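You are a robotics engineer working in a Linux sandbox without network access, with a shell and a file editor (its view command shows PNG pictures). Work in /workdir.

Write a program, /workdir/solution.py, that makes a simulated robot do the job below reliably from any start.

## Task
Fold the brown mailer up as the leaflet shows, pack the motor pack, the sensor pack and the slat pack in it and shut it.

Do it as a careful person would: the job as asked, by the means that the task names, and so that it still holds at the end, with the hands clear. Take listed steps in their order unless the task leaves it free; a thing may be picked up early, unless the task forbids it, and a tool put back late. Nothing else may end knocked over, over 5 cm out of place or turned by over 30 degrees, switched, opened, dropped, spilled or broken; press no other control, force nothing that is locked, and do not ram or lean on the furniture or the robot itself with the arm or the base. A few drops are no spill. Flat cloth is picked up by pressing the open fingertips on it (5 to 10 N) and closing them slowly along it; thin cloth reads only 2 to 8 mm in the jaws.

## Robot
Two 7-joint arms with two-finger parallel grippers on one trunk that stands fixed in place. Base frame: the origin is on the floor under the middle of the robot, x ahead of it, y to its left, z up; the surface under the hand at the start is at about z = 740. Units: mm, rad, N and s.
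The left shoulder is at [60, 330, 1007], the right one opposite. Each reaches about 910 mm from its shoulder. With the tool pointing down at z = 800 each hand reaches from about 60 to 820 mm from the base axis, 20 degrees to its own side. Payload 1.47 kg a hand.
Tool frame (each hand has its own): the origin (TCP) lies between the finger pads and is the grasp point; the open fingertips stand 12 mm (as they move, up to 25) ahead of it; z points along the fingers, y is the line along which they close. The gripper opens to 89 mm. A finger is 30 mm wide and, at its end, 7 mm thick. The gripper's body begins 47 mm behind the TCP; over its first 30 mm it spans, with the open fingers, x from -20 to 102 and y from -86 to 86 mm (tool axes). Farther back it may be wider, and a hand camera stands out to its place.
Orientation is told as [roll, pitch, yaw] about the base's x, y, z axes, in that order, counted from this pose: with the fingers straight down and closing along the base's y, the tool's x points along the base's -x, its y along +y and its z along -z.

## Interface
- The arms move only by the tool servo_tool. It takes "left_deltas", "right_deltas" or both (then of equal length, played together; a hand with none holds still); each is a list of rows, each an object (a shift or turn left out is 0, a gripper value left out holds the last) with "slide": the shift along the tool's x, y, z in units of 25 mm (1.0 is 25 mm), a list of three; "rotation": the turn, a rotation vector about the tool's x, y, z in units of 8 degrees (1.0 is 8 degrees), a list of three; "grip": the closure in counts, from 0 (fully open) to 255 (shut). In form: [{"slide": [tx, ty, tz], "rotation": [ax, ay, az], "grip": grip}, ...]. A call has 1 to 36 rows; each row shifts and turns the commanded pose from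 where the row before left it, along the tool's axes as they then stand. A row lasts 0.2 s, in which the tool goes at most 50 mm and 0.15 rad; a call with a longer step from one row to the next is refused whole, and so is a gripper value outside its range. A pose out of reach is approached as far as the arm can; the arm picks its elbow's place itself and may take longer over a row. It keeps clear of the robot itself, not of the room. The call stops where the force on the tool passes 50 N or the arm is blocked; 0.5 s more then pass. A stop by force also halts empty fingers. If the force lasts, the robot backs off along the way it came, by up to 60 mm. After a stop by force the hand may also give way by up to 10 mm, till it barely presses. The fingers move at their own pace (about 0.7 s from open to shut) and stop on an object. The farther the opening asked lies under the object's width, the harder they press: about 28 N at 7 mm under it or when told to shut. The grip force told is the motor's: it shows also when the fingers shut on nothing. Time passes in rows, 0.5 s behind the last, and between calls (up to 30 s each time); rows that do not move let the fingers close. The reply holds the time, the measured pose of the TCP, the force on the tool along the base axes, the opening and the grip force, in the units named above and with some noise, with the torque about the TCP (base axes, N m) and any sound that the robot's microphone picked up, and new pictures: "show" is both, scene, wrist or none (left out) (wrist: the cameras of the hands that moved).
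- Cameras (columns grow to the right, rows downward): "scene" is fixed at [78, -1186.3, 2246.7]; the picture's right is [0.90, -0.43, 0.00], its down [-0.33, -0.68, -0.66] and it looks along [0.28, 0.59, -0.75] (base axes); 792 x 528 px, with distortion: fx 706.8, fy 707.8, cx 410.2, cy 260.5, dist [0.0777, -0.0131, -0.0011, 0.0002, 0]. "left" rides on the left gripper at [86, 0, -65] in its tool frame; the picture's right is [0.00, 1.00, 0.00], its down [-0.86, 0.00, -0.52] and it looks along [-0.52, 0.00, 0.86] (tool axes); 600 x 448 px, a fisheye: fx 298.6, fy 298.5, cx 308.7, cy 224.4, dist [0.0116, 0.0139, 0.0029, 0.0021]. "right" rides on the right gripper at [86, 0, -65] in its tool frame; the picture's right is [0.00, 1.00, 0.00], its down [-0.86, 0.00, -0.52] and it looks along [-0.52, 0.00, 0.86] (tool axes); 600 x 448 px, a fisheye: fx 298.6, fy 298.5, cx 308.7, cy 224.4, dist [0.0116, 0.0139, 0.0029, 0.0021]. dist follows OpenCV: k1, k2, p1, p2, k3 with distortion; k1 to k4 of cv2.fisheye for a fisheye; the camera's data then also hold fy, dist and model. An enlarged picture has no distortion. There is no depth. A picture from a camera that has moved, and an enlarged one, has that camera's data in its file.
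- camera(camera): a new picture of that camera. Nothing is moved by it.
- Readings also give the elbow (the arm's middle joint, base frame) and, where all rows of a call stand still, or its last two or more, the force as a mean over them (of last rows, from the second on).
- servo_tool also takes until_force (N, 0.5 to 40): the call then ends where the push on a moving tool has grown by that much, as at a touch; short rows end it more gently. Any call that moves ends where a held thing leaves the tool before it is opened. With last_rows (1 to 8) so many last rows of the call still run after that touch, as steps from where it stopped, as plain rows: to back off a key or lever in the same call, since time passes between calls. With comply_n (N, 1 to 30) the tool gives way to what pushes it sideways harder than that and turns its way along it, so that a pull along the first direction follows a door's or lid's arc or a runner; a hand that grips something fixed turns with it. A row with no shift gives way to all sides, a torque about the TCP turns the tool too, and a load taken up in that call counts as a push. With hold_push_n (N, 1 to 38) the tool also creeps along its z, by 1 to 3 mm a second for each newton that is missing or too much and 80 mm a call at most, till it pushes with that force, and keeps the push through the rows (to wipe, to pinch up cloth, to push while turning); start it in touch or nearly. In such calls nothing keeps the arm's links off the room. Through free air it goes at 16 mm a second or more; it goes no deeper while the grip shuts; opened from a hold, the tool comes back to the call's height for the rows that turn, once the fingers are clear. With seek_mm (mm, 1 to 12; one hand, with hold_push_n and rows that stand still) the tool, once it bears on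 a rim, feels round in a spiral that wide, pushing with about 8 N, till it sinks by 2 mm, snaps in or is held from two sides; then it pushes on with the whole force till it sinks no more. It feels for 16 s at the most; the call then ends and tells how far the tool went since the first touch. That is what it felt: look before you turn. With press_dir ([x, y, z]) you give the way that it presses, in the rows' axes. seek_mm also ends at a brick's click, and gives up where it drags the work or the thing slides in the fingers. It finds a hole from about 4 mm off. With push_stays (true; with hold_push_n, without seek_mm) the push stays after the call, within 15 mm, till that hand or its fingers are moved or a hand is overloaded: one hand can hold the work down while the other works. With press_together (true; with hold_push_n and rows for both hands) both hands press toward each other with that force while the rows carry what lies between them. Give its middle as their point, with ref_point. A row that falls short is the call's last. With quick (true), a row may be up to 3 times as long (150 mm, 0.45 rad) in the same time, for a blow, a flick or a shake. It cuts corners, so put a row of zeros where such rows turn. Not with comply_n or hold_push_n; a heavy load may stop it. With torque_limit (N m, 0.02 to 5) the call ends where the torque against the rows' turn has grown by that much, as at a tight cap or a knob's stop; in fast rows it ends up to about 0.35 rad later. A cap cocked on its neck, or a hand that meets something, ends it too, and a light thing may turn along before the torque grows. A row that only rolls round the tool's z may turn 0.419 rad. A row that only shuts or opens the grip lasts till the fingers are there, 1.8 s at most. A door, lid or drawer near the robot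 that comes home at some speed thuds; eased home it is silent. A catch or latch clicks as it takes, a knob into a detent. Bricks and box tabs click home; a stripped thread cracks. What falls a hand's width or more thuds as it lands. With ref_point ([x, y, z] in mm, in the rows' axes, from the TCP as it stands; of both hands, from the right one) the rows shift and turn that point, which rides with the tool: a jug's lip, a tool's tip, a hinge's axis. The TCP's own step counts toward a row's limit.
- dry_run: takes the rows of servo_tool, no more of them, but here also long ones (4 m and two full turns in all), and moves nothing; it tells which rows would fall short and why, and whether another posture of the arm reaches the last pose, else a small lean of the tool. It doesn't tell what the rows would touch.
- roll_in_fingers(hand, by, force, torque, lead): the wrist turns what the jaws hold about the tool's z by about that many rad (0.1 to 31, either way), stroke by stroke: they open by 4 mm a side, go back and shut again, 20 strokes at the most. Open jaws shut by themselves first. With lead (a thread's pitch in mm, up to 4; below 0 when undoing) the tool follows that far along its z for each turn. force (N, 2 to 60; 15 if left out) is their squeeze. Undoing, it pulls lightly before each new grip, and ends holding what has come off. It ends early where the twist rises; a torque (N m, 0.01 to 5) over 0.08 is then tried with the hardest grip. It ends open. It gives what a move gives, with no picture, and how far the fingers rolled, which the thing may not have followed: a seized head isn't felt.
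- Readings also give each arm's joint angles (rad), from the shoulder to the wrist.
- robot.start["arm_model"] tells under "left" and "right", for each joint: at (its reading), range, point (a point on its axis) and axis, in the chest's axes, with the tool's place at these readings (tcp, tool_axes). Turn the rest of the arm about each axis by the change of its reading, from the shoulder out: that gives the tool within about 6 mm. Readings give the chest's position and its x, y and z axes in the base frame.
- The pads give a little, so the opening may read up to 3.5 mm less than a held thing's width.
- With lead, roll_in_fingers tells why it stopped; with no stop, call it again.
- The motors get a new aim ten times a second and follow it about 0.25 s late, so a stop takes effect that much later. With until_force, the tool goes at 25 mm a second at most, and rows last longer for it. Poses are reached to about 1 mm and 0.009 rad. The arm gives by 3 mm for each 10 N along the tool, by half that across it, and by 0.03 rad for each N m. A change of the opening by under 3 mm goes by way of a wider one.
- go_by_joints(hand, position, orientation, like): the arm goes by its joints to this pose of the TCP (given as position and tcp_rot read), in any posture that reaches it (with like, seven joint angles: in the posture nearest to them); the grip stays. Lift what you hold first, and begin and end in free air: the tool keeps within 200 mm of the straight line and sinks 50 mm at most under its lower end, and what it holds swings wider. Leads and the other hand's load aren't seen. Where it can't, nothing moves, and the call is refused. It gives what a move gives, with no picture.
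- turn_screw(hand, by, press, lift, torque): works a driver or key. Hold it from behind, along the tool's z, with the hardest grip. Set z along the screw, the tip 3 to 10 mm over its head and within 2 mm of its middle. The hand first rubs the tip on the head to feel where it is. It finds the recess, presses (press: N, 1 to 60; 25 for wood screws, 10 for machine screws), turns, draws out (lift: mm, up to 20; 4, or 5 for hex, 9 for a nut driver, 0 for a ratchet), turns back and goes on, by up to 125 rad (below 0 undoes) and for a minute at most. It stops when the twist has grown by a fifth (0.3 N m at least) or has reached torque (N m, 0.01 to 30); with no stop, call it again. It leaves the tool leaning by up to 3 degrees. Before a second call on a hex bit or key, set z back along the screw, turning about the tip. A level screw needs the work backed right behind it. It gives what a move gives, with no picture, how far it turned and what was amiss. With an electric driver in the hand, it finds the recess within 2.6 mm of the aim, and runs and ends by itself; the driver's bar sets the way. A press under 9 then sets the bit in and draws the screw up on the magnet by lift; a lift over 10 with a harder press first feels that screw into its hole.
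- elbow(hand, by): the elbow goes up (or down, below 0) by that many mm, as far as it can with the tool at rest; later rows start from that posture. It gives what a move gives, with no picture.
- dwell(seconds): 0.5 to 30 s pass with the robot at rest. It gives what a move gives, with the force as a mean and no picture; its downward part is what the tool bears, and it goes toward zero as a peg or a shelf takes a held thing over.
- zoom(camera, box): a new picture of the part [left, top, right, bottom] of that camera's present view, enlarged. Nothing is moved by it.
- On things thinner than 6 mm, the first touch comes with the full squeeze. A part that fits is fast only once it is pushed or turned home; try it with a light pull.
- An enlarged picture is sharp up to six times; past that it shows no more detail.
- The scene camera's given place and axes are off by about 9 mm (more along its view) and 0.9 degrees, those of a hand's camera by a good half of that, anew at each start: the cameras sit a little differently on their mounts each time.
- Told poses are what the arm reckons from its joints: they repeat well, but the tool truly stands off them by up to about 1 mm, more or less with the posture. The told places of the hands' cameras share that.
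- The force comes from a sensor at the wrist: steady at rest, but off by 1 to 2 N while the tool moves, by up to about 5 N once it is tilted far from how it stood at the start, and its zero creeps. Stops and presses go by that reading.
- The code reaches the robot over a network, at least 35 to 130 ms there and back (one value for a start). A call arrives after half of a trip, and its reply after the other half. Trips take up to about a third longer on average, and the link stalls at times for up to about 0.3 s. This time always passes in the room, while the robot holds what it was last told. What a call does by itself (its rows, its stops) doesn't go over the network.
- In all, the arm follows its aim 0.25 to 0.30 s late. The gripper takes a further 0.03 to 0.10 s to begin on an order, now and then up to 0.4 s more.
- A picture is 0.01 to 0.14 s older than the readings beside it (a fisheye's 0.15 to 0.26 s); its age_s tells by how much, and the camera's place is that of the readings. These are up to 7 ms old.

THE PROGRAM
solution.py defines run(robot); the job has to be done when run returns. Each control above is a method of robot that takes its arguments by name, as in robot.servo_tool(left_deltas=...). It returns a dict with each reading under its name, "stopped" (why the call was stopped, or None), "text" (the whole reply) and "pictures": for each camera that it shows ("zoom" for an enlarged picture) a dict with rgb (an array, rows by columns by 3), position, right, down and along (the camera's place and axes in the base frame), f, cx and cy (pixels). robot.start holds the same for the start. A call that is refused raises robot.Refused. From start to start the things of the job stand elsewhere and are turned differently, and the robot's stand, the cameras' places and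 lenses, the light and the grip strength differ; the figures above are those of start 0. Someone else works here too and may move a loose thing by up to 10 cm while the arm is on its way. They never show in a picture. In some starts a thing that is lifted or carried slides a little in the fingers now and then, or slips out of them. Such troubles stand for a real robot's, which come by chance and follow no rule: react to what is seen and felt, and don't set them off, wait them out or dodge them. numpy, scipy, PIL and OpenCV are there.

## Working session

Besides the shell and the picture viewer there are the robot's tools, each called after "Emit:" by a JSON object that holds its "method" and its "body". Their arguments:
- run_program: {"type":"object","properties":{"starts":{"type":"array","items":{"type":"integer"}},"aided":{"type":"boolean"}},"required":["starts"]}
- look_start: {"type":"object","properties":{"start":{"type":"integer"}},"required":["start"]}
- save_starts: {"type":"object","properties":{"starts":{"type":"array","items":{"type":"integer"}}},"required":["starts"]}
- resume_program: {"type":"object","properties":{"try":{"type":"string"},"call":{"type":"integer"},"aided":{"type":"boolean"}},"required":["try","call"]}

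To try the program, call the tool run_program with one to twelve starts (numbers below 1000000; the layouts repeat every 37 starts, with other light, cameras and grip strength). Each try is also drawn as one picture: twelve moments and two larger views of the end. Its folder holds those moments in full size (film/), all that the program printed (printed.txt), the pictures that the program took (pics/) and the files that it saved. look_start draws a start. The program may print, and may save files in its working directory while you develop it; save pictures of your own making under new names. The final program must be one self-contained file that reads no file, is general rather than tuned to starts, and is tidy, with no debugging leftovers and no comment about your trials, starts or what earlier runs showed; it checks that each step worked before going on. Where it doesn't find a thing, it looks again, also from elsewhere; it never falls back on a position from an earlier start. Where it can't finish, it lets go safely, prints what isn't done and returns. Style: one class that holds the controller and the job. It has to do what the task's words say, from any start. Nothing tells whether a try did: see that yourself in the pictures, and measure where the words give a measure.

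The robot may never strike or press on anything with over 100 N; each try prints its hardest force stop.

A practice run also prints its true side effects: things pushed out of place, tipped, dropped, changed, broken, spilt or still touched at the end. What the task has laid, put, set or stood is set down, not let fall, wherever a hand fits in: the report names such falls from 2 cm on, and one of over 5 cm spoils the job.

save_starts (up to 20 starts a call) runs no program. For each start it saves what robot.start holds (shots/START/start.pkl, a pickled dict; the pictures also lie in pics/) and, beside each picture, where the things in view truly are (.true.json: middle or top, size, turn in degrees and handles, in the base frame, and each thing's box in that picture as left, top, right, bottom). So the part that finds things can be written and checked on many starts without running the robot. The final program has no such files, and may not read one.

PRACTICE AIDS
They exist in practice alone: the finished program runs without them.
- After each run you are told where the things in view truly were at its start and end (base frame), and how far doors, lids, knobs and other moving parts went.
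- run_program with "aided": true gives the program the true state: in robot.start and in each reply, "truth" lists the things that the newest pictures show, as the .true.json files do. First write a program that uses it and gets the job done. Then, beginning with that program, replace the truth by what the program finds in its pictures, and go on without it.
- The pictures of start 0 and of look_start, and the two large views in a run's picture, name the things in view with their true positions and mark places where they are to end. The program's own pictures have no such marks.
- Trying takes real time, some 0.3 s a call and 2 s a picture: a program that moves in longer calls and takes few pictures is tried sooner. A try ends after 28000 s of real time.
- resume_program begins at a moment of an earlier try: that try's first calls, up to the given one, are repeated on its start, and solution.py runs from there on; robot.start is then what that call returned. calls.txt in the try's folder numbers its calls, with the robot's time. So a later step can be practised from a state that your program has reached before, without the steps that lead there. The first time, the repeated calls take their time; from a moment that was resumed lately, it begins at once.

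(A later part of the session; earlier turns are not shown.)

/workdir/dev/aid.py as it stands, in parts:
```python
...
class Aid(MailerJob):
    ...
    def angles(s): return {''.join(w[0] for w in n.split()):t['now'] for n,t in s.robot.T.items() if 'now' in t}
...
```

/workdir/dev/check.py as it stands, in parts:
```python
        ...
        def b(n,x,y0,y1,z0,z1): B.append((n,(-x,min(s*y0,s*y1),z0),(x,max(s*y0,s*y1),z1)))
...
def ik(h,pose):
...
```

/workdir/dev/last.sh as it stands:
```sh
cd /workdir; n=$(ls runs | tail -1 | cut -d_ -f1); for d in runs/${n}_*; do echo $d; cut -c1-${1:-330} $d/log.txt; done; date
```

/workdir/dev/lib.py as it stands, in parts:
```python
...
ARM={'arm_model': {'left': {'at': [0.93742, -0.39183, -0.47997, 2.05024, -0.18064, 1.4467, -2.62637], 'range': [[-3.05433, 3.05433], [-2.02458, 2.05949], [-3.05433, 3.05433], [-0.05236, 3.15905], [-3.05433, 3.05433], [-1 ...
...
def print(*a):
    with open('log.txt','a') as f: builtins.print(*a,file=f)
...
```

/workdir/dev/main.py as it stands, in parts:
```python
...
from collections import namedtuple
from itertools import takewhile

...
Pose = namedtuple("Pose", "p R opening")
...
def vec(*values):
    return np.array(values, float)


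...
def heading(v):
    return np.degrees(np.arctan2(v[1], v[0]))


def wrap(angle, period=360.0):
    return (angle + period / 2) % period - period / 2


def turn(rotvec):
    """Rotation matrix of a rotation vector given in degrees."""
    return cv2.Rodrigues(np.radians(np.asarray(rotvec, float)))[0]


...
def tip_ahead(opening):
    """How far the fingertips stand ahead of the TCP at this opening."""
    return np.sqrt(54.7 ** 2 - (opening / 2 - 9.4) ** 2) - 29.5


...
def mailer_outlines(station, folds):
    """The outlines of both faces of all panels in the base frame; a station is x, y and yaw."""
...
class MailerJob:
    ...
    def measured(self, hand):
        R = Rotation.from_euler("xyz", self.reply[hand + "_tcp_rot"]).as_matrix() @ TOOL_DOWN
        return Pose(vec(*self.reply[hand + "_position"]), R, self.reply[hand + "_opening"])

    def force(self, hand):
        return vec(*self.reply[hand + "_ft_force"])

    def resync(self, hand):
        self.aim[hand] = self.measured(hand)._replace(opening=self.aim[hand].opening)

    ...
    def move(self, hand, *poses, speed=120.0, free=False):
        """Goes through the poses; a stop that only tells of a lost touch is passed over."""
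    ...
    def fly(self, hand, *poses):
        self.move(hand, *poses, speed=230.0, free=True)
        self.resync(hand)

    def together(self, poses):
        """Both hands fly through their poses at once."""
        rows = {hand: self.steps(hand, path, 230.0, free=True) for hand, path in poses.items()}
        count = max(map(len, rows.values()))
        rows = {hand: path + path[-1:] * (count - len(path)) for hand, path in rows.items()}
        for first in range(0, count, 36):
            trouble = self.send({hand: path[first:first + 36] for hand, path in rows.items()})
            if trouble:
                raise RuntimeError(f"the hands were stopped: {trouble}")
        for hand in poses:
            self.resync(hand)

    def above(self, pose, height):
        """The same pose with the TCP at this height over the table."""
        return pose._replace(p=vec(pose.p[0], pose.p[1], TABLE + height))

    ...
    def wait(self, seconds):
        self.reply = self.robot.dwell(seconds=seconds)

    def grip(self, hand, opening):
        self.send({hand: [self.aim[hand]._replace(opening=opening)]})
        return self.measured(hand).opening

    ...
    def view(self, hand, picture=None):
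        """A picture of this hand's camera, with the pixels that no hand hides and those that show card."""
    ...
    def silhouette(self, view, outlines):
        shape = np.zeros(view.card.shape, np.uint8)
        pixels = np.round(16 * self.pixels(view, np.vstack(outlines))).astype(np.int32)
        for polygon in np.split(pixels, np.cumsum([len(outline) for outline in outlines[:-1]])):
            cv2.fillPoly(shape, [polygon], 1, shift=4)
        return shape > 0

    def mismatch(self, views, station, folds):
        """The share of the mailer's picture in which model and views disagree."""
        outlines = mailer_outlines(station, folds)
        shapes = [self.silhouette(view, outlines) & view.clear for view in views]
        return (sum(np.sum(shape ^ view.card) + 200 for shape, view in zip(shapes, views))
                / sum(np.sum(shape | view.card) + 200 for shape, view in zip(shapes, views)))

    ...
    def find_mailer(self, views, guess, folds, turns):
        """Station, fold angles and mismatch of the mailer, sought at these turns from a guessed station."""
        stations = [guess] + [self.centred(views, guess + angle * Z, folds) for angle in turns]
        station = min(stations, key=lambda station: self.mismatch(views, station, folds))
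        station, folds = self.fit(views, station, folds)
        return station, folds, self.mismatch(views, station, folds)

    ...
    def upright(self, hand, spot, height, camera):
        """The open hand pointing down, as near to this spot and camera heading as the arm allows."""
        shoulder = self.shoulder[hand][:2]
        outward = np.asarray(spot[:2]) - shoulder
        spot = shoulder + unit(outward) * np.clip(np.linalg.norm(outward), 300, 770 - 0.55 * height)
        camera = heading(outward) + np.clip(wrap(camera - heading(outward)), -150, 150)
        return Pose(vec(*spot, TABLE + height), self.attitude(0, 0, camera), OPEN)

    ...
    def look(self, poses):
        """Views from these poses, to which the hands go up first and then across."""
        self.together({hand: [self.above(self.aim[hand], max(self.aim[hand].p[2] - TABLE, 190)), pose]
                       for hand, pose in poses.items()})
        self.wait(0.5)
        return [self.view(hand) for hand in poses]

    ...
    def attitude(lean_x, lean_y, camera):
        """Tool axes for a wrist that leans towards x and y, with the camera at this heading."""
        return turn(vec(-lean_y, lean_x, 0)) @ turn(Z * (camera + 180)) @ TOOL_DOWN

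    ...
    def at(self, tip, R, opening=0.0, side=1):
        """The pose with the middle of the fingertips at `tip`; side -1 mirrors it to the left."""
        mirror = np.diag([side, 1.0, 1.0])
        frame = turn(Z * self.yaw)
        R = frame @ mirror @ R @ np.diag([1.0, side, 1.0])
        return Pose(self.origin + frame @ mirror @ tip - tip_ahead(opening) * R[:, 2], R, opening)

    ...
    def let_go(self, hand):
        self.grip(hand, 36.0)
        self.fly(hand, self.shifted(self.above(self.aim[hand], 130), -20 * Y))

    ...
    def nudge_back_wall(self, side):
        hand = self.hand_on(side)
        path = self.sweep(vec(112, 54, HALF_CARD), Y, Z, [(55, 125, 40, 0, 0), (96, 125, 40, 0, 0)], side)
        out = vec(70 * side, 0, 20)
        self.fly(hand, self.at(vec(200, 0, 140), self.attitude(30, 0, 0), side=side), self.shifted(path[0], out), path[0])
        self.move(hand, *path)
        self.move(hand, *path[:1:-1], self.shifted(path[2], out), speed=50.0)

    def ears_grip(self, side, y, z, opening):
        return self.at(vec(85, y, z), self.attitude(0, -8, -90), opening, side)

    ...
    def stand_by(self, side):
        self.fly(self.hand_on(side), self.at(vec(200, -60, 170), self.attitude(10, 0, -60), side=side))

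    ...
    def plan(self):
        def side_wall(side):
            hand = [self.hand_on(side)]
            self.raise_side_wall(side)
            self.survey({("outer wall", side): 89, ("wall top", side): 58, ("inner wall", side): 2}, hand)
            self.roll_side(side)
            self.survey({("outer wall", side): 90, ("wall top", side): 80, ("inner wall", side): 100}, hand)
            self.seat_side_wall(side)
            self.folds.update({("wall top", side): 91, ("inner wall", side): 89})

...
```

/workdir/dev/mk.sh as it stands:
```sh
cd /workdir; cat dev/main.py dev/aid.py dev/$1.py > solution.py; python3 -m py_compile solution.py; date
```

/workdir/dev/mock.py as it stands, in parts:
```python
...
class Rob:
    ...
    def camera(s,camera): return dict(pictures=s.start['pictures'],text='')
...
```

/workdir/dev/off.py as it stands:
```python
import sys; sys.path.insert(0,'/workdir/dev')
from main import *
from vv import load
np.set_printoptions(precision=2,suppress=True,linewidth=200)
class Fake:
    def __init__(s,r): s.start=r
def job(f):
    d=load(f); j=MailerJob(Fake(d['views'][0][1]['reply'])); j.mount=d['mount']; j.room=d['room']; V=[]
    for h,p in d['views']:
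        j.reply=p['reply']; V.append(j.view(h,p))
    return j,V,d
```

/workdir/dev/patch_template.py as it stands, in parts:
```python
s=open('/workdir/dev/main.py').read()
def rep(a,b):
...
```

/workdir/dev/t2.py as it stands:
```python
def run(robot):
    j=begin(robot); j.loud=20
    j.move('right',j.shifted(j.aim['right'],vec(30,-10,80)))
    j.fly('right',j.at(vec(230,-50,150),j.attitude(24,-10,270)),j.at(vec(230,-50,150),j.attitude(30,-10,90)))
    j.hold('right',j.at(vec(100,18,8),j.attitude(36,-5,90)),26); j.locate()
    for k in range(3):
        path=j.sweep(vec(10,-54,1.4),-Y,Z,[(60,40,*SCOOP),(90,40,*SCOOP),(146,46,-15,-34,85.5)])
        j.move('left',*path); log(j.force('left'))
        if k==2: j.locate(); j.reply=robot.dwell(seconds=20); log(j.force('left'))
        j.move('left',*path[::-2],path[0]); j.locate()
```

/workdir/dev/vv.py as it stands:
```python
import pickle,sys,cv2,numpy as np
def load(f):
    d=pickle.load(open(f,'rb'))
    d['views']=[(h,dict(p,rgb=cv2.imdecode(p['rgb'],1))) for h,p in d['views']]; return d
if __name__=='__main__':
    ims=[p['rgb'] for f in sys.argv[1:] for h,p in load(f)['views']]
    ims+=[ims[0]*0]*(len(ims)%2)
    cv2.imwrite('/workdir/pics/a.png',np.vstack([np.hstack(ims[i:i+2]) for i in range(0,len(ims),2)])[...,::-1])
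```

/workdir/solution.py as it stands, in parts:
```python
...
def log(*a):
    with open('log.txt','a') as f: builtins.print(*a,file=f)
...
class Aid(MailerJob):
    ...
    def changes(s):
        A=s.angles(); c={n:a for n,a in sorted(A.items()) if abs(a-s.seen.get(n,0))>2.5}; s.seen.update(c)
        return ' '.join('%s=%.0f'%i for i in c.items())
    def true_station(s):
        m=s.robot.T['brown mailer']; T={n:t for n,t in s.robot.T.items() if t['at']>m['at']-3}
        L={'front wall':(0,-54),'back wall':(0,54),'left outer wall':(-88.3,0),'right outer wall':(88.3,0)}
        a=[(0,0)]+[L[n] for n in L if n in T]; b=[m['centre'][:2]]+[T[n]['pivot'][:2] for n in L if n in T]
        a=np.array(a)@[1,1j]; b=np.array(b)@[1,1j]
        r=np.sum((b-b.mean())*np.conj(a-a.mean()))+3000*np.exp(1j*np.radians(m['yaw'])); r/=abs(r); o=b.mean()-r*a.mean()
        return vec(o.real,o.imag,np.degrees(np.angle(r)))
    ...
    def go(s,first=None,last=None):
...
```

```bash
cd /workdir; cat > dev/ov.py <<'E'
"""overlay fit on saved views"""
from off import *
def show(j,V,st,folds):
    o=[]
    for v in V:
        a=v.picture['rgb'].copy(); a[~v.clear]=a[~v.clear]//2
        for m,c in((v.card,(0,255,0)),(j.silhouette(v,mailer_outlines(st,folds)),(255,0,0))):
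            a[cv2.morphologyEx(np.uint8(m),cv2.MORPH_GRADIENT,np.ones((2,2),np.uint8))>0]=c
        o.append(a)
    return o
def save(ims,cols=2):
    ims=ims+[ims[0]*0]*(-len(ims)%cols)
    cv2.imwrite('/workdir/pics/a.png',np.vstack([np.hstack(ims[i:i+cols]) for i in range(0,len(ims),cols)])[...,::-1])
if __name__=='__main__':
    ims=[]
    for f in sys.argv[1:]:
        j,V,d=job(f); st,folds,m=j.find_mailer(V,d['guess'],d['folds'],range(-30,31,10)); print(f[-25:],st-d['true'],'%.3f'%m,'guess %.3f'%j.mismatch(V,d['guess'],d['folds'])); ims+=show(j,V,d['guess'],d['folds'])
    save(ims)
E
ls runs/045_start9 | grep _m_ | tr '\n' ' '; python3 dev/ov.py runs/045_start9/*m_side1* runs/045_start31/*m_side1*
```

```text
v01_m_look.pkl v02_m_look.pkl v03_m_look.pkl v06_m_park.pkl v07_m_lay.pkl v08_m_lay.pkl v09_m_lay.pkl v10_m_break.pkl v11_m_back.pkl v12_m_front.pkl v13_m_turn.pkl v14_m_ears1.pkl v15_m_clamp.pkl v16_m_ears2.pkl v17_m_side1.pkl v18_m_side1.pkl 45_start9/v17_m_side1.pkl [  -4.7   -18.94 -359.41] 0.138 guess 0.117
45_start9/v18_m_side1.pkl [  -6.44  -18.64 -359.84] 0.146 guess 0.212
5_start31/v20_m_side1.pkl [ -5.32 -18.34   0.53] 0.131 guess 0.105
5_start31/v21_m_side1.pkl [ 1.16 -2.04  0.37] 0.036 guess 0.134
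```

View /workdir/pics/a.png

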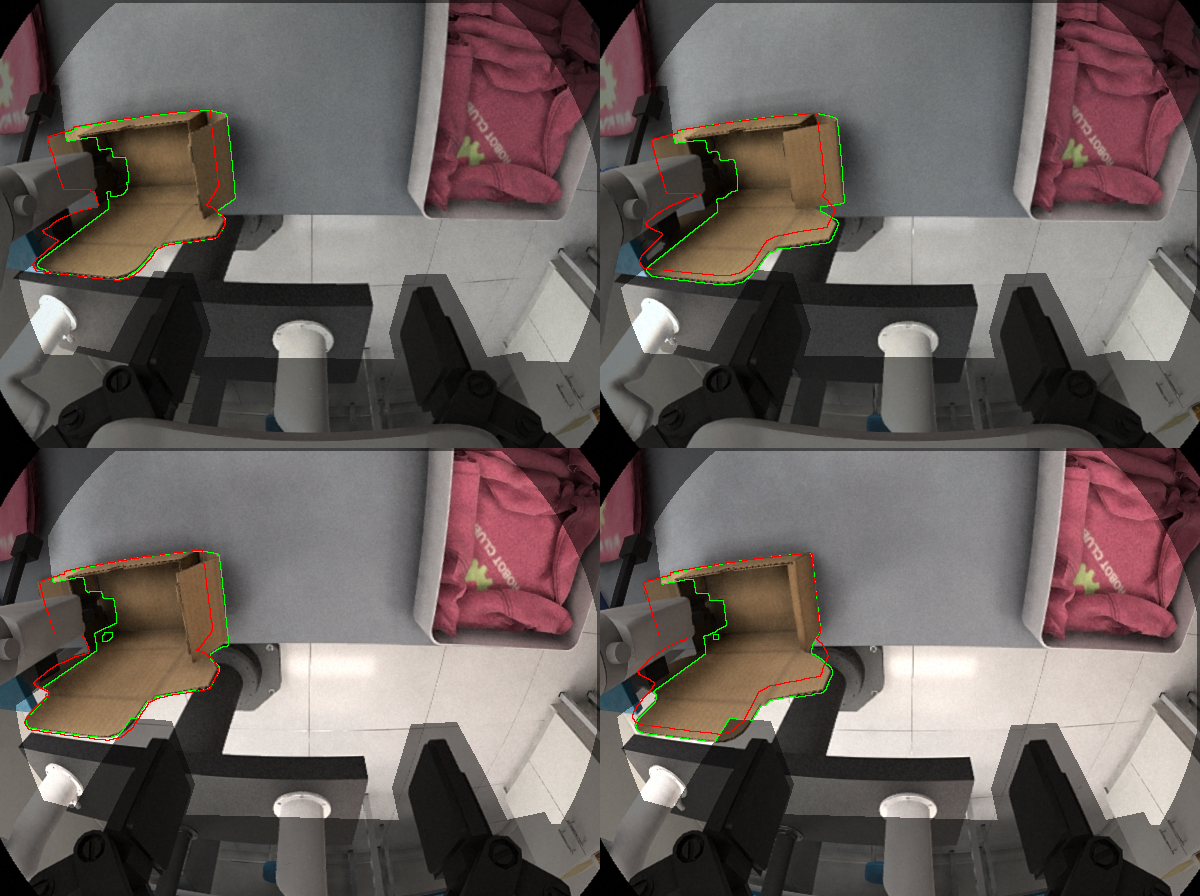

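```bash
cd /workdir; cat > /tmp/a.py <<'E'
import sys,glob,pickle; sys.path.insert(0,'/workdir/dev')
from off import *
import lib
for h in('left','right'):
    print(h,[(j['range'],np.round(j['axis'],1).tolist()) for j in lib.ARM[h]['joints']])
for r in('31','4','28'):
  for f in sorted(glob.glob(f'/workdir/runs/045_start{r}/v*_m_*')):
    d=pickle.load(open(f,'rb')); p=d['views'][-1][1]['reply']; print(r,f.split('_m_')[1][:-4].ljust(7),np.round(p['left_joint angles'],1),int(p['left_elbow'][2]),np.round(p['right_joint angles'],1),int(p['right_elbow'][2]))
E
python3 /tmp/a.py; sed -n 1,40p dev/lib.py | grep -n -A16 "class Arm"
```

```text
16:class Arm:
17-    def __init__(s,start,h):
18-        m=start['arm_model'][h]; o=np.array(start['chest position'],float)
19-        s.at=np.array(m['at']); s.lim=np.array(m['range']); s.pt=np.array(m['point'])+o; s.ax=np.array([unit(a) for a in m['axis']])
20-        s.p=np.array(m['tcp'])+o; s.R=np.array(m['tool_axes']).T
21-    def fk(s,q):
22-        R=np.eye(3); t=np.zeros(3); P=[];A=[]
23-        for i in range(7):
24-            P.append(R@s.pt[i]+t); A.append(R@s.ax[i])
25-            Q=rod(s.ax[i],q[i]-s.at[i]); t=t+R@(s.pt[i]-Q@s.pt[i]); R=R@Q
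26-        return R@s.p+t,R@s.R,np.array(P),np.array(A)
27-    def ik(s,p,R,q=None,n=60):
28-        q=s.at.copy() if q is None else np.array(q,float)
29-        p0,Q,P,A=s.fk(q); x=Q.T@rod(unit(np.cross(R[:,2],Q[:,2])+1e-9),np.arccos(np.clip(R[:,2]@Q[:,2],-1,1)))@R[:,0]
30-        q[6]+=np.arctan2(x[1],x[0])*np.sign(A[6]@Q[:,2])
31-        for k in range(n):
32-            p0,Q,P,A=s.fk(q); e=np.r_[(p-p0)/300,logR(R@Q.T)]Traceback (most recent call last):
  File "/tmp/a.py", line 5, in <module>
    print(h,[(j['range'],np.round(j['axis'],1).tolist()) for j in lib.ARM[h]['joints']])
                                                                  ~~~~~~~^^^
KeyError: 'left'
```

```bash
cd /workdir; sed -i "s/    print(h,\[(j.*/    a=lib.Arm(lib.ARM,h); print(h,a.lim.tolist(),a.ax[0])/; s/for r in('31','4','28')/for r in('31','28')/" /tmp/a.py; python3 /tmp/a.py
```

```text
left [[-3.05433, 3.05433], [-2.02458, 2.05949], [-3.05433, 3.05433], [-0.05236, 3.15905], [-3.05433, 3.05433], [-1.65806, 3.10669], [-3.05433, 3.05433]] [ 0.  0. -1.]
right [[-3.05433, 3.05433], [-2.02458, 2.05949], [-3.05433, 3.05433], [-0.05236, 3.15905], [-3.05433, 3.05433], [-1.65806, 3.10669], [-3.05433, 3.05433]] [0. 0. 1.]
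31 look    [ 0.9 -0.4 -0.5  2.1 -0.2  1.4 -2.6] 1296 [ 1.4 -0.4 -0.9  2.1 -0.3  1.4 -2.4] 1288
31 look    [ 1.   0.7 -1.1  1.2  0.6  1.6  0.1] 1222 [ 0.5  0.4 -0.7  1.4  0.2  1.5 -0.2] 1266
31 look    [ 1.   0.7 -1.1  1.2  0.6  1.6  0.1] 1222 [ 0.5  0.4 -0.7  1.4  0.2  1.5 -0.2] 1265
31 park    [ 1.1  0.7 -1.2  1.2  0.6  1.6  0. ] 1217 [ 0.5  0.4 -0.7  1.4  0.2  1.5 -0.2] 1265
31 lay     [ 1.1  0.7 -1.2  1.1  0.7  1.7  0.1] 1214 [ 0.5  0.3 -0.6  1.5  0.2  1.4 -0.1] 1272
31 lay     [ 1.1  0.7 -1.2  1.2  0.6  1.6  0.1] 1217 [ 0.5  0.3 -0.7  1.5  0.2  1.4 -0.1] 1277
31 break   [ 2.9 -0.6 -2.2  1.2 -0.5  1.6  0.7] 1230 [ 0.5  0.3 -0.6  1.5  0.2  1.4 -0.1] 1276
31 back    [ 2.9 -0.6 -2.1  1.2 -0.5  1.6  0.7] 1233 [ 0.4  0.3 -0.5  1.5  0.1  1.4 -0.1] 1278
31 front   [ 2.8 -0.5 -2.   1.3 -0.5  1.5  0.7] 1245 [ 0.4  0.2 -0.4  1.6  0.1  1.4 -0.1] 1290
31 turn    [ 2.6 -0.4 -2.   1.5 -0.4  1.5  0.7] 1268 [ 0.7  0.6 -0.5  1.9  0.8  0.8  1.3] 1232
31 ears1   [ 2.6 -1.  -1.3  1.5 -1.   1.8  1.1] 1176 [ 0.7  0.6 -0.5  1.9  0.8  0.8  1.3] 1232
31 clamp   [ 2.9 -1.3 -1.7  1.4 -1.2  1.5  1.2] 1064 [ 0.5  0.  -0.5  1.8  0.   1.4 -0. ] 1299
31 ears2   [ 2.9 -1.3 -1.7  1.4 -1.2  1.5  1.2] 1064 [ 0.7  0.  -0.7  1.7  0.   1.4 -0. ] 1297
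31 side1   [ 3.  -1.3 -1.8  1.4 -1.2  1.5  1.2] 1067 [ 0.4  0.  -0.4  1.7  0.   1.4 -0. ] 1298
31 side1   [ 2.9 -1.3 -1.8  1.4 -1.2  1.5  1.2] 1067 [ 0.7  0.1 -0.7  1.7  0.   1.4 -0. ] 1297
31 swap    [ 2.6 -1.  -1.4  1.5 -1.   1.8  1. ] 1183 [ 0.6  0.8 -0.5  1.5  0.4  1.4 -0. ] 1185
31 side2   [ 2.5 -0.8 -1.5  1.5 -0.8  1.7  0.9] 1213 [ 0.6  0.8 -0.5  1.5  0.4  1.4 -0. ] 1186
31 side2   [ 2.5 -0.8 -1.6  1.5 -0.8  1.7  0.9] 1216 [ 0.6  0.8 -0.5  1.5  0.4  1.4 -0. ] 1186
31 slide   [ 2.  -0.8 -1.3  1.7 -0.8  1.7  0.7] 1220 [ 0.8  0.1 -0.6  1.7  0.1  1.4  0.3] 1293
31 sensor  [ 2.  -0.8 -1.3  1.7 -0.8  1.7  0.7] 1214 [ 0.8  0.1 -0.6  1.7  0.1  1.4  0.3] 1292
31 slat    [ 2.  -0.8 -1.3  1.7 -0.8  1.7  0.7] 1212 [ 0.8  0.1 -0.5  1.7  0.1  1.4  0.3] 1292
31 wing1   [ 2.  -0.9 -1.3  1.7 -0.9  1.7  0.7] 1204 [ 0.5  0.1 -0.2  1.7  0.   1.4  0.3] 1292
31 wing2   [ 2.1 -0.9 -1.3  1.7 -0.8  1.7  0.7] 1207 [ 0.6  0.1 -0.3  1.7  0.   1.4  0.3] 1292
31 flap    [ 2.1 -0.8 -1.4  1.7 -0.8  1.7  0.7] 1217 [ 0.8  0.4  0.   2.2 -1.3  0.4 -1.2] 1261
31 lid     [ 2.1 -0.7 -1.4  1.6 -0.7  1.6  0.7] 1226 [ 0.8  0.4  0.   2.2 -1.3  0.4 -1.2] 1261
28 look    [ 1.1 -0.5 -0.6  2.1 -0.3  1.5 -2.5] 1285 [ 0.5 -0.   0.1  2.   0.   1.2 -2.6] 1301
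28 look    [ 1.3  0.6 -1.3  1.4  0.6  1.6 -0. ] 1237 [0.  0.1 0.  1.6 0.  1.4 0. ] 1288
28 look    [ 1.2  0.7 -1.3  1.4  0.6  1.6 -0. ] 1230 [0.  0.2 0.  1.6 0.  1.4 0. ] 1286
28 park    [ 1.3  0.9 -1.6  1.3  0.9  1.7 -0.2] 1194 [0.  0.2 0.  1.6 0.  1.4 0. ] 1286
28 lay     [ 1.3  0.9 -1.6  1.3  0.9  1.8 -0.1] 1188 [-0.3  0.1  0.3  1.6 -0.   1.4  0. ] 1291
28 lay     [ 1.6  1.  -1.8  1.6  0.9  1.8 -0.1] 1187 [-1.  -0.2  0.9  1.9  0.1  1.3 -0.2] 1302
```

```bash
cd /workdir; cat > dev/ed.py <<'E'
import atexit
F='/workdir/dev/main.py'; s=open(F).read()
def rep(a,b):
    global s
    assert s.count(a)==1,(s.count(a),a)
    s=s.replace(a,b)
def fn(name,b):
    "replace a whole method or function"
    global s
    import re
    m=re.search(r'^( *)def %s\(.*?(?=^\1(?:def |@|# ----|class |[A-Z_]+ = )|\Z)'%name,s,re.S|re.M); s=s[:m.start()]+(b.strip('\n')+'\n\n' if b else '')+s[m.end():]
def done(): open(F,'w').write(s)
E
cat > /tmp/p.py <<'E'
import sys; sys.path.insert(0,'/workdir/dev')
from ed import *
rep("""        self.wait(0.5)
        return [self.view(hand) for hand in poses]""","""        for hand in poses:
            self.straighten(hand)
        self.wait(0.5)
        return [self.view(hand) for hand in poses]""")
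rep("""    def above(self, pose, height):""","""    def straighten(self, hand):
        \"\"\"Brings the elbow back over the line from shoulder to hand, before the shoulder winds up to its stop.\"\"\"
        joints = self.reply[hand + "_joint angles"]
        if abs(joints[2]) < 0.5:
            return
        side = 1 if hand == "left" else -1
        outward = heading(self.aim[hand].p - self.shoulder[hand])
        like = np.radians([-side * outward, 15, 0, 90, 0, 80, side * wrap(outward - heading(self.aim[hand].R[:, 0]))])
        with suppress(self.robot.Refused):
            self.reply = self.robot.go_by_joints(hand=hand, position=list(self.reply[hand + "_position"]),
                                                 orientation=list(self.reply[hand + "_tcp_rot"]), like=like.tolist())
            self.resync(hand)

    def above(self, pose, height):""")
rep("from itertools import","from contextlib import suppress\nfrom itertools import")
rep('''("outer wall", side): 89, ("wall top", side): 58''','''("outer wall", side): 50, ("wall top", side): 57''')
done()
E
python3 /tmp/p.py
cat > dev/rs.py <<'E'
"""rs.py run after_step last [extra python file] -> solution.py resuming after that step"""
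import sys,pickle,os,numpy as np
run,step,last=sys.argv[1:4]
d=pickle.load(open(f'/workdir/runs/{run}/state_{step}.pkl','rb'))
extra=open(sys.argv[4]).read() if len(sys.argv)>4 else 'class A(Aid): pass\n'
open('/workdir/dev/t2.py','w').write(extra+f'''
def run(robot):
    j=A(robot); d=pickle.loads({pickle.dumps(d)!r}); j.robot.n=d.pop('n'); d.pop('clock'); j.__dict__.update(d); j.found=(0,0,0)
    N=[n for n,_ in j.plan()]; j.go(N[N.index({step!r})+1],{last!r})
''')
os.system('sh /workdir/dev/mk.sh t2'); print('call',d['n'])
E
cat > /tmp/x.py <<'E'
class A(Aid):
    def send(s,paths,**o):
        t=super().send(paths,**o); f=sys._getframe(1)
        while f.f_code.co_name in('move','fly','press','rise','together','touch','look','grip'): f=f.f_back
        if f.f_code.co_name in('pinch','roll_side','raise_side_wall'):
            s.robot.camera(camera='scene'); h=list(paths)[0]; F=turn(Z*s.yaw).T
            log('  ',f.f_code.co_name[:6],f.f_lineno,h[0],s.robot.n,(F@(s.measured(h).p-paths[h][-1].p)).round(),'F',(F@s.force(h)).round(),'o',s.measured(h).opening,s.true_station().round(),s.changes())
        return t
E
python3 dev/rs.py 045_start9 ears2 side1 /tmp/x.py; python3 - <<'E'
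import sys; sys.path.insert(0,'/workdir/dev')
from check import *
j=MailerJob(Fake)
for h,spot in(('left',(560,100)),('right',(560,-400))):
  for cam in(0,60):
    p=j.upright(h,spot,315,cam); side=1 if h=='left' else -1; o=heading(p.p-j.shoulder[h]); print(h,ik(h,p)[0],np.radians([-side*o,side*wrap(o-heading(p.R[:,0]))]))
E
```

```text
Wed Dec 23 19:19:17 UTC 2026
call 181
left [ 0.4  0.3 -0.   1.5  0.   1.4  0.4] [ 0.4 -0.4]
left [ 0.4  0.3 -0.   1.5  0.   1.4  1.5] [ 0.4 -1.5]
right [-0.1  0.1 -0.   1.7  0.   1.4 -0.1] [-0.1  0.1]
right [-0.1  0.1 -0.   1.7  0.   1.4 -1.2] [-0.1  1.2]
```

Emit:
{"method": "resume_program", "body": {"try": "045_start9", "call": 181, "aided": true}}

```text
start 9: the program ran to its end; ended at 515 s after 51 calls; force stops 0; side effects: mailer right front ear is still touched; mailer right back ear is still touched; picture: runs/046_start9/film.png
truly, at the start (base frame, mm): brown mailer middle [588.0, -286.0, 741.0], turned 39.0 degrees; motor pack middle [423.0, -5.0, 753.0], turned 72.0 degrees; brown mailer inside top [586.0, -283.0, 743.0], turned 39.0 degrees; sensor pack middle [446.0, 230.0, 750.0], turned 171.0 degrees; slat pack middle [451.0, 156.0, 750.0], turned -92.0 degrees; brown mailer left back ear middle [452.0, -289.0, 741.0], turned to 0.0 degrees (shut 90.0, open 0.0); brown mailer left outer wall middle [496.0, -361.0, 741.0], turned to -0.0 degrees (shut 90.0, open 0.0); brown mailer left wall top middle [469.0, -382.0, 741.0], turned to 0.0 degrees (shut 90.0, open 0.0); brown mailer left inner wall middle [443.0, -403.0, 741.0], turned to 0.0 degrees (shut 90.0, open 0.0); brown mailer back wall middle [535.0, -220.0, 741.0], turned to -0.0 degrees (shut 90.0, open 0.0); brown mailer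 left lid wing middle [406.0, -217.0, 741.0], turned to 0.0 degrees (shut 90.0, open 0.0); brown mailer left front ear middle [556.0, -419.0, 741.0], turned to -0.0 degrees (shut 90.0, open 0.0); folded pink t-shirt middle [650.0, 147.0, 771.0], turned -89.0 degrees; brown mailer lid middle [483.0, -155.0, 741.0], turned to -0.0 degrees (shut 90.0, open 0.0); brown mailer tuck flap middle [434.0, -94.0, 741.0], turned to -0.0 degrees (shut 90.0, open 0.0); brown mailer front wall middle [641.0, -351.0, 741.0], turned to 0.0 degrees (shut 90.0, open 0.0)
truly, at the end (base frame, mm): brown mailer middle [461.0, -120.0, 742.0], turned 90.0 degrees; motor pack middle [436.0, 238.0, 753.0], turned 90.0 degrees; brown mailer inside top [457.0, -120.0, 743.0], turned 90.0 degrees; sensor pack middle [404.0, 343.0, 750.0], turned -90.0 degrees; slat pack middle [396.0, 433.0, 750.0], turned -90.0 degrees; brown mailer right front ear middle [490.0, -35.0, 770.0], turned to 89.8 degrees (shut 90.0, open 0.0); brown mailer right back ear middle [430.0, -35.0, 771.0], turned to 89.7 degrees (shut 90.0, open 0.0); brown mailer right outer wall middle [461.0, -1.0, 742.0], turned to 0.6 degrees (shut 90.0, open 0.0); brown mailer left lid wing middle [411.0, -219.0, 855.0], turned to 0.3 degrees (shut 90.0, open 0.0); brown mailer right wall top middle [460.0, 33.0, 742.0], turned to 0.9 degrees (shut 90.0, open 0.0); brown mailer right lid wing middle [410.0, -21.0, 855.0], turned to 1.3 degrees (shut 90.0, open 0.0); brown mailer left wall top middle [462.0, -205.0, 802.0], turned to 92.4 degrees (shut 90.0, open 0.0); brown mailer front wall middle [515.0, -119.0, 772.0], turned to 91.3 degrees (shut 90.0, open 0.0); brown mailer back wall middle [407.0, -120.0, 772.0], turned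 to 89.1 degrees (shut 90.0, open 0.0); brown mailer right inner wall middle [460.0, 66.0, 743.0], turned to 0.4 degrees (shut 90.0, open 0.0); brown mailer tuck flap middle [417.0, -120.0, 934.0], turned to 1.0 degrees (shut 90.0, open 0.0)
truly, parts that move: brown mailer left back ear turns from 90 (shut) to 0 (open) degrees: 0 at the start, -6 to 156 on the way, 90.1 at the end; brown mailer left outer wall turns from 90 (shut) to 0 (open) degrees: -0 at the start, -0.1 to 90.4 on the way, 90.1 at the end; brown mailer left wall top turns from 90 (shut) to 0 (open) degrees: 0 at the start, 0 to 98.5 on the way, 92.4 at the end; brown mailer left inner wall turns from 90 (shut) to 0 (open) degrees: 0 at the start, -0.2 to 110.2 on the way, 86.9 at the end; brown mailer back wall turns from 90 (shut) to 0 (open) degrees: -0 at the start, -0.1 to 138.7 on the way, 89.1 at the end; brown mailer left lid wing turns from 90 (shut) to 0 (open) degrees: 0 at the start, 0 to 0.3 on the way, 0.3 at the end; brown mailer left front ear turns from 90 (shut) to 0 (open) degrees: -0 at the start, -3.9 to 163.1 on the way, 90 at the end; brown mailer lid turns from 90 (shut) to 0 (open) degrees: -0 at the start, -0 to 15.1 on the way, 5.2 at the end
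```

```bash
cd /workdir; sh dev/last.sh 200
```

```text
runs/046_start9
   raise_ 868 r 183 [-0.  0. -0.] F [ 1. -0.  0.] o 0.0 [ 461. -120.   90.] bw=89 fw=92 l=5 lbe=90 lfe=94 rbe=90 rfe=90
   raise_ 869 l 185 [ 0.  0. -2.] F [-1. -0. -0.] o 2.8 [ 461. -118.   90.] 
   raise_ 870 r 187 [-1.  1.  0.] F [ 1. -0.  0.] o 0.0 [ 461. -118.   90.] 
   raise_ 871 r 189 [ 0. -1.  0.] F [ 1. -1.  0.] o 0.0 [ 461. -118.   90.] 
   raise_ 872 l 191 [ 0. -1. -0.] F [ 0. -0.  3.] o 3.1 [ 462. -120.   90.] liw=4 low=8 lwt=4
   raise_ 873 r 193 [ 0. -1.  0.] F [-0. -0.  1.] o 0.0 [ 462. -119.   90.] low=86
  send r 464.9 e [-3 -5  8] F [-7  2 17] q [ 0.9  1.  -2.1] elb1282 
   raise_ 874 r 195 [-3. -5.  8.] F [-7.  2. 17.] o 0.0 [ 463. -117.   91.] liw=24 low=90 lwt=69
   raise_ 876 r 198 [ 0. -1. -1.] F [ 1. -1.  0.] o 0.0 [ 462. -119.   90.] liw=20 lwt=41
   raise_ 877 r 200 [ 1. -2.  1.] F [ 1. -1.  1.] o 0.0 [ 461. -119.   90.] 
side1 #203 484 [ 461 -119   90]  e [ 1.6 -1.   0.3] m0.04  | low:51/90 lwt:57/41 liw:2/20
   roll_s 897 r 205 [1. 1. 1.] F [ 1. -1.  0.] o 88.7 [ 461. -119.   90.] 
   roll_s 898 r 207 [-0. -0.  0.] F [ 0. -1. -0.] o 88.7 [ 462. -119.   90.] low=87
   pinch 905 r 209 [-0. -0. -0.] F [ 0. -0.  1.] o 59.2 [ 461. -118.   90.] lwt=46
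   pinch 905 r 211 [ 0. -0. -0.] F [1. 0. 1.] o 57.7 [ 461. -118.   90.] liw=28 low=89 lwt=62
   pinch 905 r 213 [-1. -0.  0.] F [0. 0. 2.] o 53.6 [ 461. -118.   90.] liw=37 lwt=71
   pinch 905 r 215 [ 0. -0.  0.] F [ 1. -0.  1.] o 49.6 [ 461. -119.   90.] liw=45 lwt=79
   pinch 905 r 217 [-0. -0.  1.] F [-0. -0.  2.] o 36.9 [ 461. -119.   90.] lwt=95
   pinch 905 r 219 [ 1. -0. -0.] F [ 1. -0.  1.] o 33.5 [ 461. -119.   90.] liw=51 lwt=98
   pinch 905 r 221 [ 0.  0. -0.] F [ 2.  1. -0.] o 25.1 [ 461. -120.   90.] liw=60
   pinch 907 r 223 [-1. -1.  1.] F [-1.  1.  3.] o 9.3 [ 461. -121.   90.] lfe=90 liw=110 lwt=70
   pinch 908 r 225 [-1. -1.  1.] F [ 0.  0. -0.] o 36.3 [ 461. -120.   90.] liw=106 lwt=73
side1 #228 508 [ 461 -120   90]  e [ 1.8 -0.5  0.4] m0.04  
    514.2 heard: click, click
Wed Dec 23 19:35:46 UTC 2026
```

```bash
cd /workdir; cat > /tmp/p.py <<'E'
import sys; sys.path.insert(0,'/workdir/dev')
from ed import *
rep("side * wrap(outward - heading(self.aim[hand].R[:, 0]))","side * wrap(heading(self.aim[hand].R[:, 0]) - outward)")
done()
E
python3 /tmp/p.py
cat > /tmp/x.py <<'E'
class A(Aid):
    def w(s,tag,h='left'):
        s.robot.camera(camera='scene'); a=s.angles(); F=turn(Z*s.yaw).T; m=s.measured(h)
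        log(tag,'fw %.1f bw %.1f'%(a['fw'],a['bw']),'tip',F@(m.p+tip_ahead(m.opening)*m.R[:,2]-s.origin),'F',(F@s.force(h)).round(),m.opening,s.true_station().round())
    def go(s,*a):
        s.step='x'; s.w('start'); s.nudge_back_wall(1); s.w('nudged')
        F=turn(Z*s.yaw); c=s.origin+F@vec(0,-54,1.4); R=turn(F@X*8); p=s.aim['right']
        s.move('right',Pose(c+R@(p.p-c),R@p.R,0),speed=10); s.w('leaned','right')
        s.fly('left', s.at(vec(200, 0, 140), s.attitude(20, 0, -30)), s.ears_grip(1, -5, 100, 44.0), s.ears_grip(1, 2, 32, 44.0))
        s.grip('left',0); s.w('clamped'); s.let_go('right'); s.stand_by(-1); s.w('free')
        for z in(29,26,24,22,20,18,16):
            s.move('left',s.ears_grip(1,2,z,0),speed=15); s.w(z)
E
python3 dev/rs.py 045_start9 ears1 side1 /tmp/x.py
```

```text
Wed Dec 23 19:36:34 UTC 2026
call 157
```

Emit:
{"method": "resume_program", "body": {"try": "045_start9", "call": 157, "aided": true}}

```text
start 9: the program ran to its end; ended at 406 s after 28 calls; force stops 0; side effects: mailer right front ear is still touched; mailer right back ear is still touched; picture: runs/047_start9/film.png
truly, at the start (base frame, mm): brown mailer middle [588.0, -286.0, 741.0], turned 39.0 degrees; motor pack middle [423.0, -5.0, 753.0], turned 72.0 degrees; brown mailer inside top [586.0, -283.0, 743.0], turned 39.0 degrees; sensor pack middle [446.0, 230.0, 750.0], turned 171.0 degrees; slat pack middle [451.0, 156.0, 750.0], turned -92.0 degrees; brown mailer left back ear middle [452.0, -289.0, 741.0], turned to 0.0 degrees (shut 90.0, open 0.0); brown mailer left outer wall middle [496.0, -361.0, 741.0], turned to -0.0 degrees (shut 90.0, open 0.0); brown mailer left wall top middle [469.0, -382.0, 741.0], turned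 to 0.0 degrees (shut 90.0, open 0.0); brown mailer left inner wall middle [443.0, -403.0, 741.0], turned to 0.0 degrees (shut 90.0, open 0.0); brown mailer back wall middle [535.0, -220.0, 741.0], turned to -0.0 degrees (shut 90.0, open 0.0); brown mailer left lid wing middle [406.0, -217.0, 741.0], turned to 0.0 degrees (shut 90.0, open 0.0); brown mailer left front ear middle [556.0, -419.0, 741.0], turned to -0.0 degrees (shut 90.0, open 0.0); folded pink t-shirt middle [650.0, 147.0, 771.0], turned -89.0 degrees; brown mailer lid middle [483.0, -155.0, 741.0], turned to -0.0 degrees (shut 90.0, open 0.0); brown mailer tuck flap middle [434.0, -94.0, 741.0], turned to -0.0 degrees (shut 90.0, open 0.0); brown mailer front wall middle [641.0, -351.0, 741.0], turned to 0.0 degrees (shut 90.0, open 0.0)
truly, at the end (base frame, mm): brown mailer middle [460.0, -120.0, 741.0], turned 90.0 degrees; motor pack middle [436.0, 238.0, 753.0], turned 90.0 degrees; brown mailer inside top [456.0, -120.0, 743.0], turned 90.0 degrees; sensor pack middle [404.0, 343.0, 750.0], turned -90.0 degrees; slat pack middle [396.0, 433.0, 750.0], turned -90.0 degrees; brown mailer right front ear middle [494.0, -37.0, 773.0], turned to 95.0 degrees (shut 90.0, open 0.0); brown mailer right back ear middle [424.0, -38.0, 774.0], turned to 95.0 degrees (shut 90.0, open 0.0); brown mailer right outer wall middle [459.0, -1.0, 742.0], turned to 0.1 degrees (shut 90.0, open 0.0); brown mailer right wall top middle [459.0, 33.0, 742.0], turned to 1.1 degrees (shut 90.0, open 0.0); brown mailer right lid wing middle [392.0, -21.0, 854.0], turned to 1.5 degrees (shut 90.0, open 0.0); brown mailer front wall middle [517.0, -120.0, 771.0], turned to 82.6 degrees (shut 90.0, open 0.0); brown mailer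 back wall middle [401.0, -120.0, 772.0], turned to 80.5 degrees (shut 90.0, open 0.0); brown mailer right inner wall middle [459.0, 66.0, 743.0], turned to 0.5 degrees (shut 90.0, open 0.0); brown mailer lid middle [392.0, -120.0, 854.0], turned to 5.2 degrees (shut 90.0, open 0.0); brown mailer tuck flap middle [386.0, -120.0, 933.0], turned to 1.1 degrees (shut 90.0, open 0.0); brown mailer left lid wing middle [392.0, -220.0, 854.0], turned to 0.3 degrees (shut 90.0, open 0.0)
truly, parts that move: brown mailer left back ear turns from 90 (shut) to 0 (open) degrees: 0 at the start, -6 to 0.1 on the way, -1.1 at the end; brown mailer left outer wall turns from 90 (shut) to 0 (open) degrees: -0 at the start, -0.1 to 0.7 on the way, 0.7 at the end; brown mailer left wall top turns from 90 (shut) to 0 (open) degrees: 0 at the start, 0 to 0.3 on the way, 0.1 at the end; brown mailer left inner wall turns from 90 (shut) to 0 (open) degrees: 0 at the start, -0.2 to 0 on the way, -0.1 at the end; brown mailer back wall turns from 90 (shut) to 0 (open) degrees: -0 at the start, -0.1 to 138.7 on the way, 80.5 at the end; brown mailer left lid wing turns from 90 (shut) to 0 (open) degrees: 0 at the start, 0 to 0.3 on the way, 0.3 at the end; brown mailer left front ear turns from 90 (shut) to 0 (open) degrees: -0 at the start, -3.9 to -0 on the way, -1 at the end; brown mailer lid turns from 90 (shut) to 0 (open) degrees: -0 at the start, -0 to 15.1 on the way, 5.2 at the end
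```

```bash
cd /workdir; sh dev/last.sh 200
```

```text
runs/047_start9
start fw 90.2 bw 73.4 tip [219.8  -6.8 303.1] F [-0. -0.  0.] 88.7 [ 460. -119.   90.]
nudged fw 90.1 bw 81.6 tip [181.9 112.1 131.7] F [-0. -0.  1.] 0.0 [ 460. -119.   90.]
leaned fw 82.2 bw 80.3 tip [-47.7 -53.4  26.8] F [1. 0. 3.] 2.8 [ 459. -118.   90.]
clamped fw 82.2 bw 80.0 tip [84.6  2.4 30.2] F [ 1. -1.  0.] 3.1 [ 459. -119.   90.]
free fw 82.1 bw 79.9 tip [83.9  2.3 30.4] F [-0. -0.  0.] 3.1 [ 459. -120.   90.]
29 fw 82.1 bw 79.9 tip [84.4  2.1 30.3] F [-1. -0.  3.] 3.1 [ 459. -120.   90.]
26 fw 82.1 bw 79.9 tip [84.5  2.1 30.3] F [ 1.  2. 10.] 3.1 [ 459. -120.   90.]
24 fw 82.1 bw 79.9 tip [84.1  2.  30.3] F [ 1.  3. 12.] 3.1 [ 459. -120.   90.]
  go l 403.0 e [-2  0  8] F [ 2  4 16] q [0.3 0.9 0.5] elb1229 
22 fw 82.2 bw 80.0 tip [83.3  1.8 30.2] F [ 2.  4. 16.] 3.1 [ 459. -120.   90.]
  go l 403.9 e [-2  0 10] F [ 2  6 19] q [0.3 0.9 0.5] elb1229 
20 fw 82.3 bw 80.1 tip [82.5  1.8 30.1] F [ 2.  6. 19.] 3.1 [ 460. -120.   90.]
  go l 404.9 e [-3  0 12] F [ 2  6 22] q [0.3 0.9 0.5] elb1229 
18 fw 82.3 bw 80.2 tip [82.   1.8 30.1] F [ 2.  6. 22.] 3.1 [ 460. -120.   90.]
  go l 405.8 e [-4  0 14] F [ 1  8 25] q [0.3 0.9 0.5] elb1229 
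16 fw 82.6 bw 80.5 tip [80.7  1.5 29.9] F [ 1.  8. 25.] 3.7 [ 460. -120.   90.]
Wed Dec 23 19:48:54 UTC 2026
```

```bash
cd /workdir; cat > /tmp/x.py <<'E'
class A(Aid):
    def w(s,tag,h='left'):
        s.robot.camera(camera='scene'); a=s.angles(); F=turn(Z*s.yaw).T; m=s.measured(h)
        log(tag,'fw %.1f bw %.1f'%(a['fw'],a['bw']),'tip',F@(m.p+tip_ahead(m.opening)*m.R[:,2]-s.origin),'F',(F@s.force(h)).round(),m.opening,s.reply[h+'_grasp_force'],s.true_station().round())
    def go(s,*a):
        s.step='x'; s.nudge_back_wall(1)
        F=turn(Z*s.yaw); c=s.origin+F@vec(0,-54,1.4); R=turn(F@X*2); p=s.aim['right']
        s.move('right',Pose(c+R@(p.p-c),R@p.R,0),speed=10); s.w('leaned','right')
        s.fly('left', s.at(vec(200, 0, 140), s.attitude(20, 0, -30)), s.ears_grip(1, -5, 100, 44.0), s.ears_grip(1, 5, 32, 44.0))
        for o in(9,5.2): s.grip('left',o); s.w('clamped')
        for d in(3,6,9):
            s.move('left',s.ears_grip(1,5-.75*d,32-d,5.2),speed=15); s.w(d)
        s.grip('left',0); s.w('shut'); s.let_go('right'); s.w('free')
E
python3 dev/rs.py 045_start9 ears1 side1 /tmp/x.py
```

```text
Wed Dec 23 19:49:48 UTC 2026
call 157
```

Emit:
{"method": "resume_program", "body": {"try": "045_start9", "call": 157, "aided": true}}

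```text
start 9: the program ran to its end; ended at 403 s after 21 calls; force stops 0; side effects: mailer right front ear is still touched; mailer right back ear is still touched; picture: runs/048_start9/film.png
truly, at the start (base frame, mm): brown mailer middle [588.0, -286.0, 741.0], turned 39.0 degrees; motor pack middle [423.0, -5.0, 753.0], turned 72.0 degrees; brown mailer inside top [586.0, -283.0, 743.0], turned 39.0 degrees; sensor pack middle [446.0, 230.0, 750.0], turned 171.0 degrees; slat pack middle [451.0, 156.0, 750.0], turned -92.0 degrees; brown mailer left back ear middle [452.0, -289.0, 741.0], turned to 0.0 degrees (shut 90.0, open 0.0); brown mailer left outer wall middle [496.0, -361.0, 741.0], turned to -0.0 degrees (shut 90.0, open 0.0); brown mailer left wall top middle [469.0, -382.0, 741.0], turned to 0.0 degrees (shut 90.0, open 0.0); brown mailer left inner wall middle [443.0, -403.0, 741.0], turned to 0.0 degrees (shut 90.0, open 0.0); brown mailer back wall middle [535.0, -220.0, 741.0], turned to -0.0 degrees (shut 90.0, open 0.0); brown mailer left lid wing middle [406.0, -217.0, 741.0], turned to 0.0 degrees (shut 90.0, open 0.0); brown mailer left front ear middle [556.0, -419.0, 741.0], turned to -0.0 degrees (shut 90.0, open 0.0); folded pink t-shirt middle [650.0, 147.0, 771.0], turned -89.0 degrees; brown mailer lid middle [483.0, -155.0, 741.0], turned to -0.0 degrees (shut 90.0, open 0.0); brown mailer tuck flap middle [434.0, -94.0, 741.0], turned to -0.0 degrees (shut 90.0, open 0.0); brown mailer front wall middle [641.0, -351.0, 741.0], turned to 0.0 degrees (shut 90.0, open 0.0)
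truly, at the end (base frame, mm): brown mailer middle [459.0, -120.0, 742.0], turned 90.0 degrees; motor pack middle [436.0, 238.0, 753.0], turned 90.0 degrees; brown mailer inside top [455.0, -120.0, 743.0], turned 90.0 degrees; sensor pack middle [404.0, 343.0, 750.0], turned -90.0 degrees; slat pack middle [396.0, 433.0, 750.0], turned -90.0 degrees; brown mailer right front ear middle [491.0, -35.0, 771.0], turned to 90.7 degrees (shut 90.0, open 0.0); brown mailer right back ear middle [424.0, -35.0, 774.0], turned to 90.9 degrees (shut 90.0, open 0.0); brown mailer right outer wall middle [460.0, -1.0, 742.0], turned to 0.1 degrees (shut 90.0, open 0.0); brown mailer right wall top middle [460.0, 33.0, 742.0], turned to 1.1 degrees (shut 90.0, open 0.0); brown mailer front wall middle [514.0, -120.0, 772.0], turned to 88.2 degrees (shut 90.0, open 0.0); brown mailer right lid wing middle [393.0, -20.0, 854.0], turned to 1.5 degrees (shut 90.0, open 0.0); brown mailer back wall middle [400.0, -119.0, 772.0], turned to 80.7 degrees (shut 90.0, open 0.0); brown mailer right inner wall middle [460.0, 66.0, 742.0], turned to 0.5 degrees (shut 90.0, open 0.0); brown mailer left front ear middle [514.0, -229.0, 771.0], turned to -1.0 degrees (shut 90.0, open 0.0); brown mailer lid middle [392.0, -119.0, 854.0], turned to 5.2 degrees (shut 90.0, open 0.0); brown mailer left lid wing middle [391.0, -218.0, 855.0], turned to 0.3 degrees (shut 90.0, open 0.0)
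truly, parts that move: brown mailer left back ear turns from 90 (shut) to 0 (open) degrees: 0 at the start, -1.1 to 0 on the way, -1.1 at the end; brown mailer left outer wall turns from 90 (shut) to 0 (open) degrees: -0 at the start, -0 to 0.7 on the way, 0.7 at the end; brown mailer left wall top turns from 90 (shut) to 0 (open) degrees: 0 at the start, 0 to 0.1 on the way, 0.1 at the end; brown mailer left inner wall turns from 90 (shut) to 0 (open) degrees: 0 at the start, -0.1 to 0 on the way, -0.1 at the end; brown mailer back wall turns from 90 (shut) to 0 (open) degrees: -0 at the start, -0 to 92.5 on the way, 80.7 at the end; brown mailer left lid wing turns from 90 (shut) to 0 (open) degrees: 0 at the start, 0 to 0.3 on the way, 0.3 at the end; brown mailer left front ear turns from 90 (shut) to 0 (open) degrees: -0 at the start, -1.1 to -0 on the way, -1 at the end; brown mailer lid turns from 90 (shut) to 0 (open) degrees: -0 at the start, -0 to 5.3 on the way, 5.2 at the end
```

```bash
cd /workdir; sh dev/last.sh 200
```

```text
runs/048_start9
leaned fw 88.3 bw 81.2 tip [-48.  -51.5  27.1] F [ 1. -1.  4.] 2.8 25.2 [ 460. -118.   90.]
clamped fw 88.3 bw 81.1 tip [84.1  5.  29.9] F [-0. -0.  0.] 9.6 0.1 [ 460. -118.   90.]
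clamped fw 88.3 bw 81.0 tip [84.3  5.  30.6] F [-0. -0.  0.] 4.7 0.1 [ 460. -118.   90.]
3 fw 88.3 bw 81.0 tip [84.4  2.7 29.1] F [-0. -0.  0.] 4.7 0.3 [ 460. -118.   90.]
6 fw 88.3 bw 81.0 tip [84.4  0.4 26. ] F [-0. -0.  0.] 4.7 0.1 [ 460. -118.   90.]
9 fw 88.3 bw 81.0 tip [84.8 -1.2 22.8] F [-0. -0.  0.] 4.7 0.3 [ 460. -118.   90.]
shut fw 88.2 bw 80.8 tip [85.4 -1.  22.8] F [ 2. -1.  0.] 3.1 25.1 [ 460. -119.   90.]
free fw 88.2 bw 80.7 tip [84.7 -0.9 22.7] F [-0. -1.  0.] 3.1 25.0 [ 459. -120.   90.]
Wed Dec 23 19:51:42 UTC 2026
```

```bash
cd /workdir; cat > /tmp/x.py <<'E'
class A(Aid):
    loud=40
    def w(s,tag,h='left'):
        s.robot.camera(camera='scene'); a=s.angles(); F=turn(Z*s.yaw).T; m=s.measured(h)
        log(tag,'fw %.1f bw %.1f'%(a['fw'],a['bw']),'tip',F@(m.p+tip_ahead(m.opening)*m.R[:,2]-s.origin),'F',(F@s.force(h)).round(),m.opening,s.true_station().round(),s.robot.T['brown mailer']['tilt'])
    def eg(s,y,z,lean,o):
        R=s.attitude(0,lean,-90); return s.at(vec(85,y,z)+9*R[:,2],R,o)
    def go(s,*a):
        s.step='x'; s.nudge_back_wall(1)
        s.fly('left', s.at(vec(200, 0, 140), s.attitude(20, 0, -30)), s.eg( -15, 110,-22, 44.0), s.eg(3, 41,-22, 44.0))
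        s.grip('left',0); s.w('clamped')
        s.move('left',s.eg(1,27,-22,0),speed=15); s.w('pull')
        for l in(-17,-12,-7,-2):
            s.move('left',s.eg(1,27,l,0),speed=15); s.w(l)
        s.move('left',s.eg(1,35,l,0),speed=15); s.w('up')
        s.let_go('right'); s.w('free')
E
python3 dev/rs.py 045_start9 ears1 side1 /tmp/x.py
```

```text
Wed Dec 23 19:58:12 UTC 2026
call 157
```

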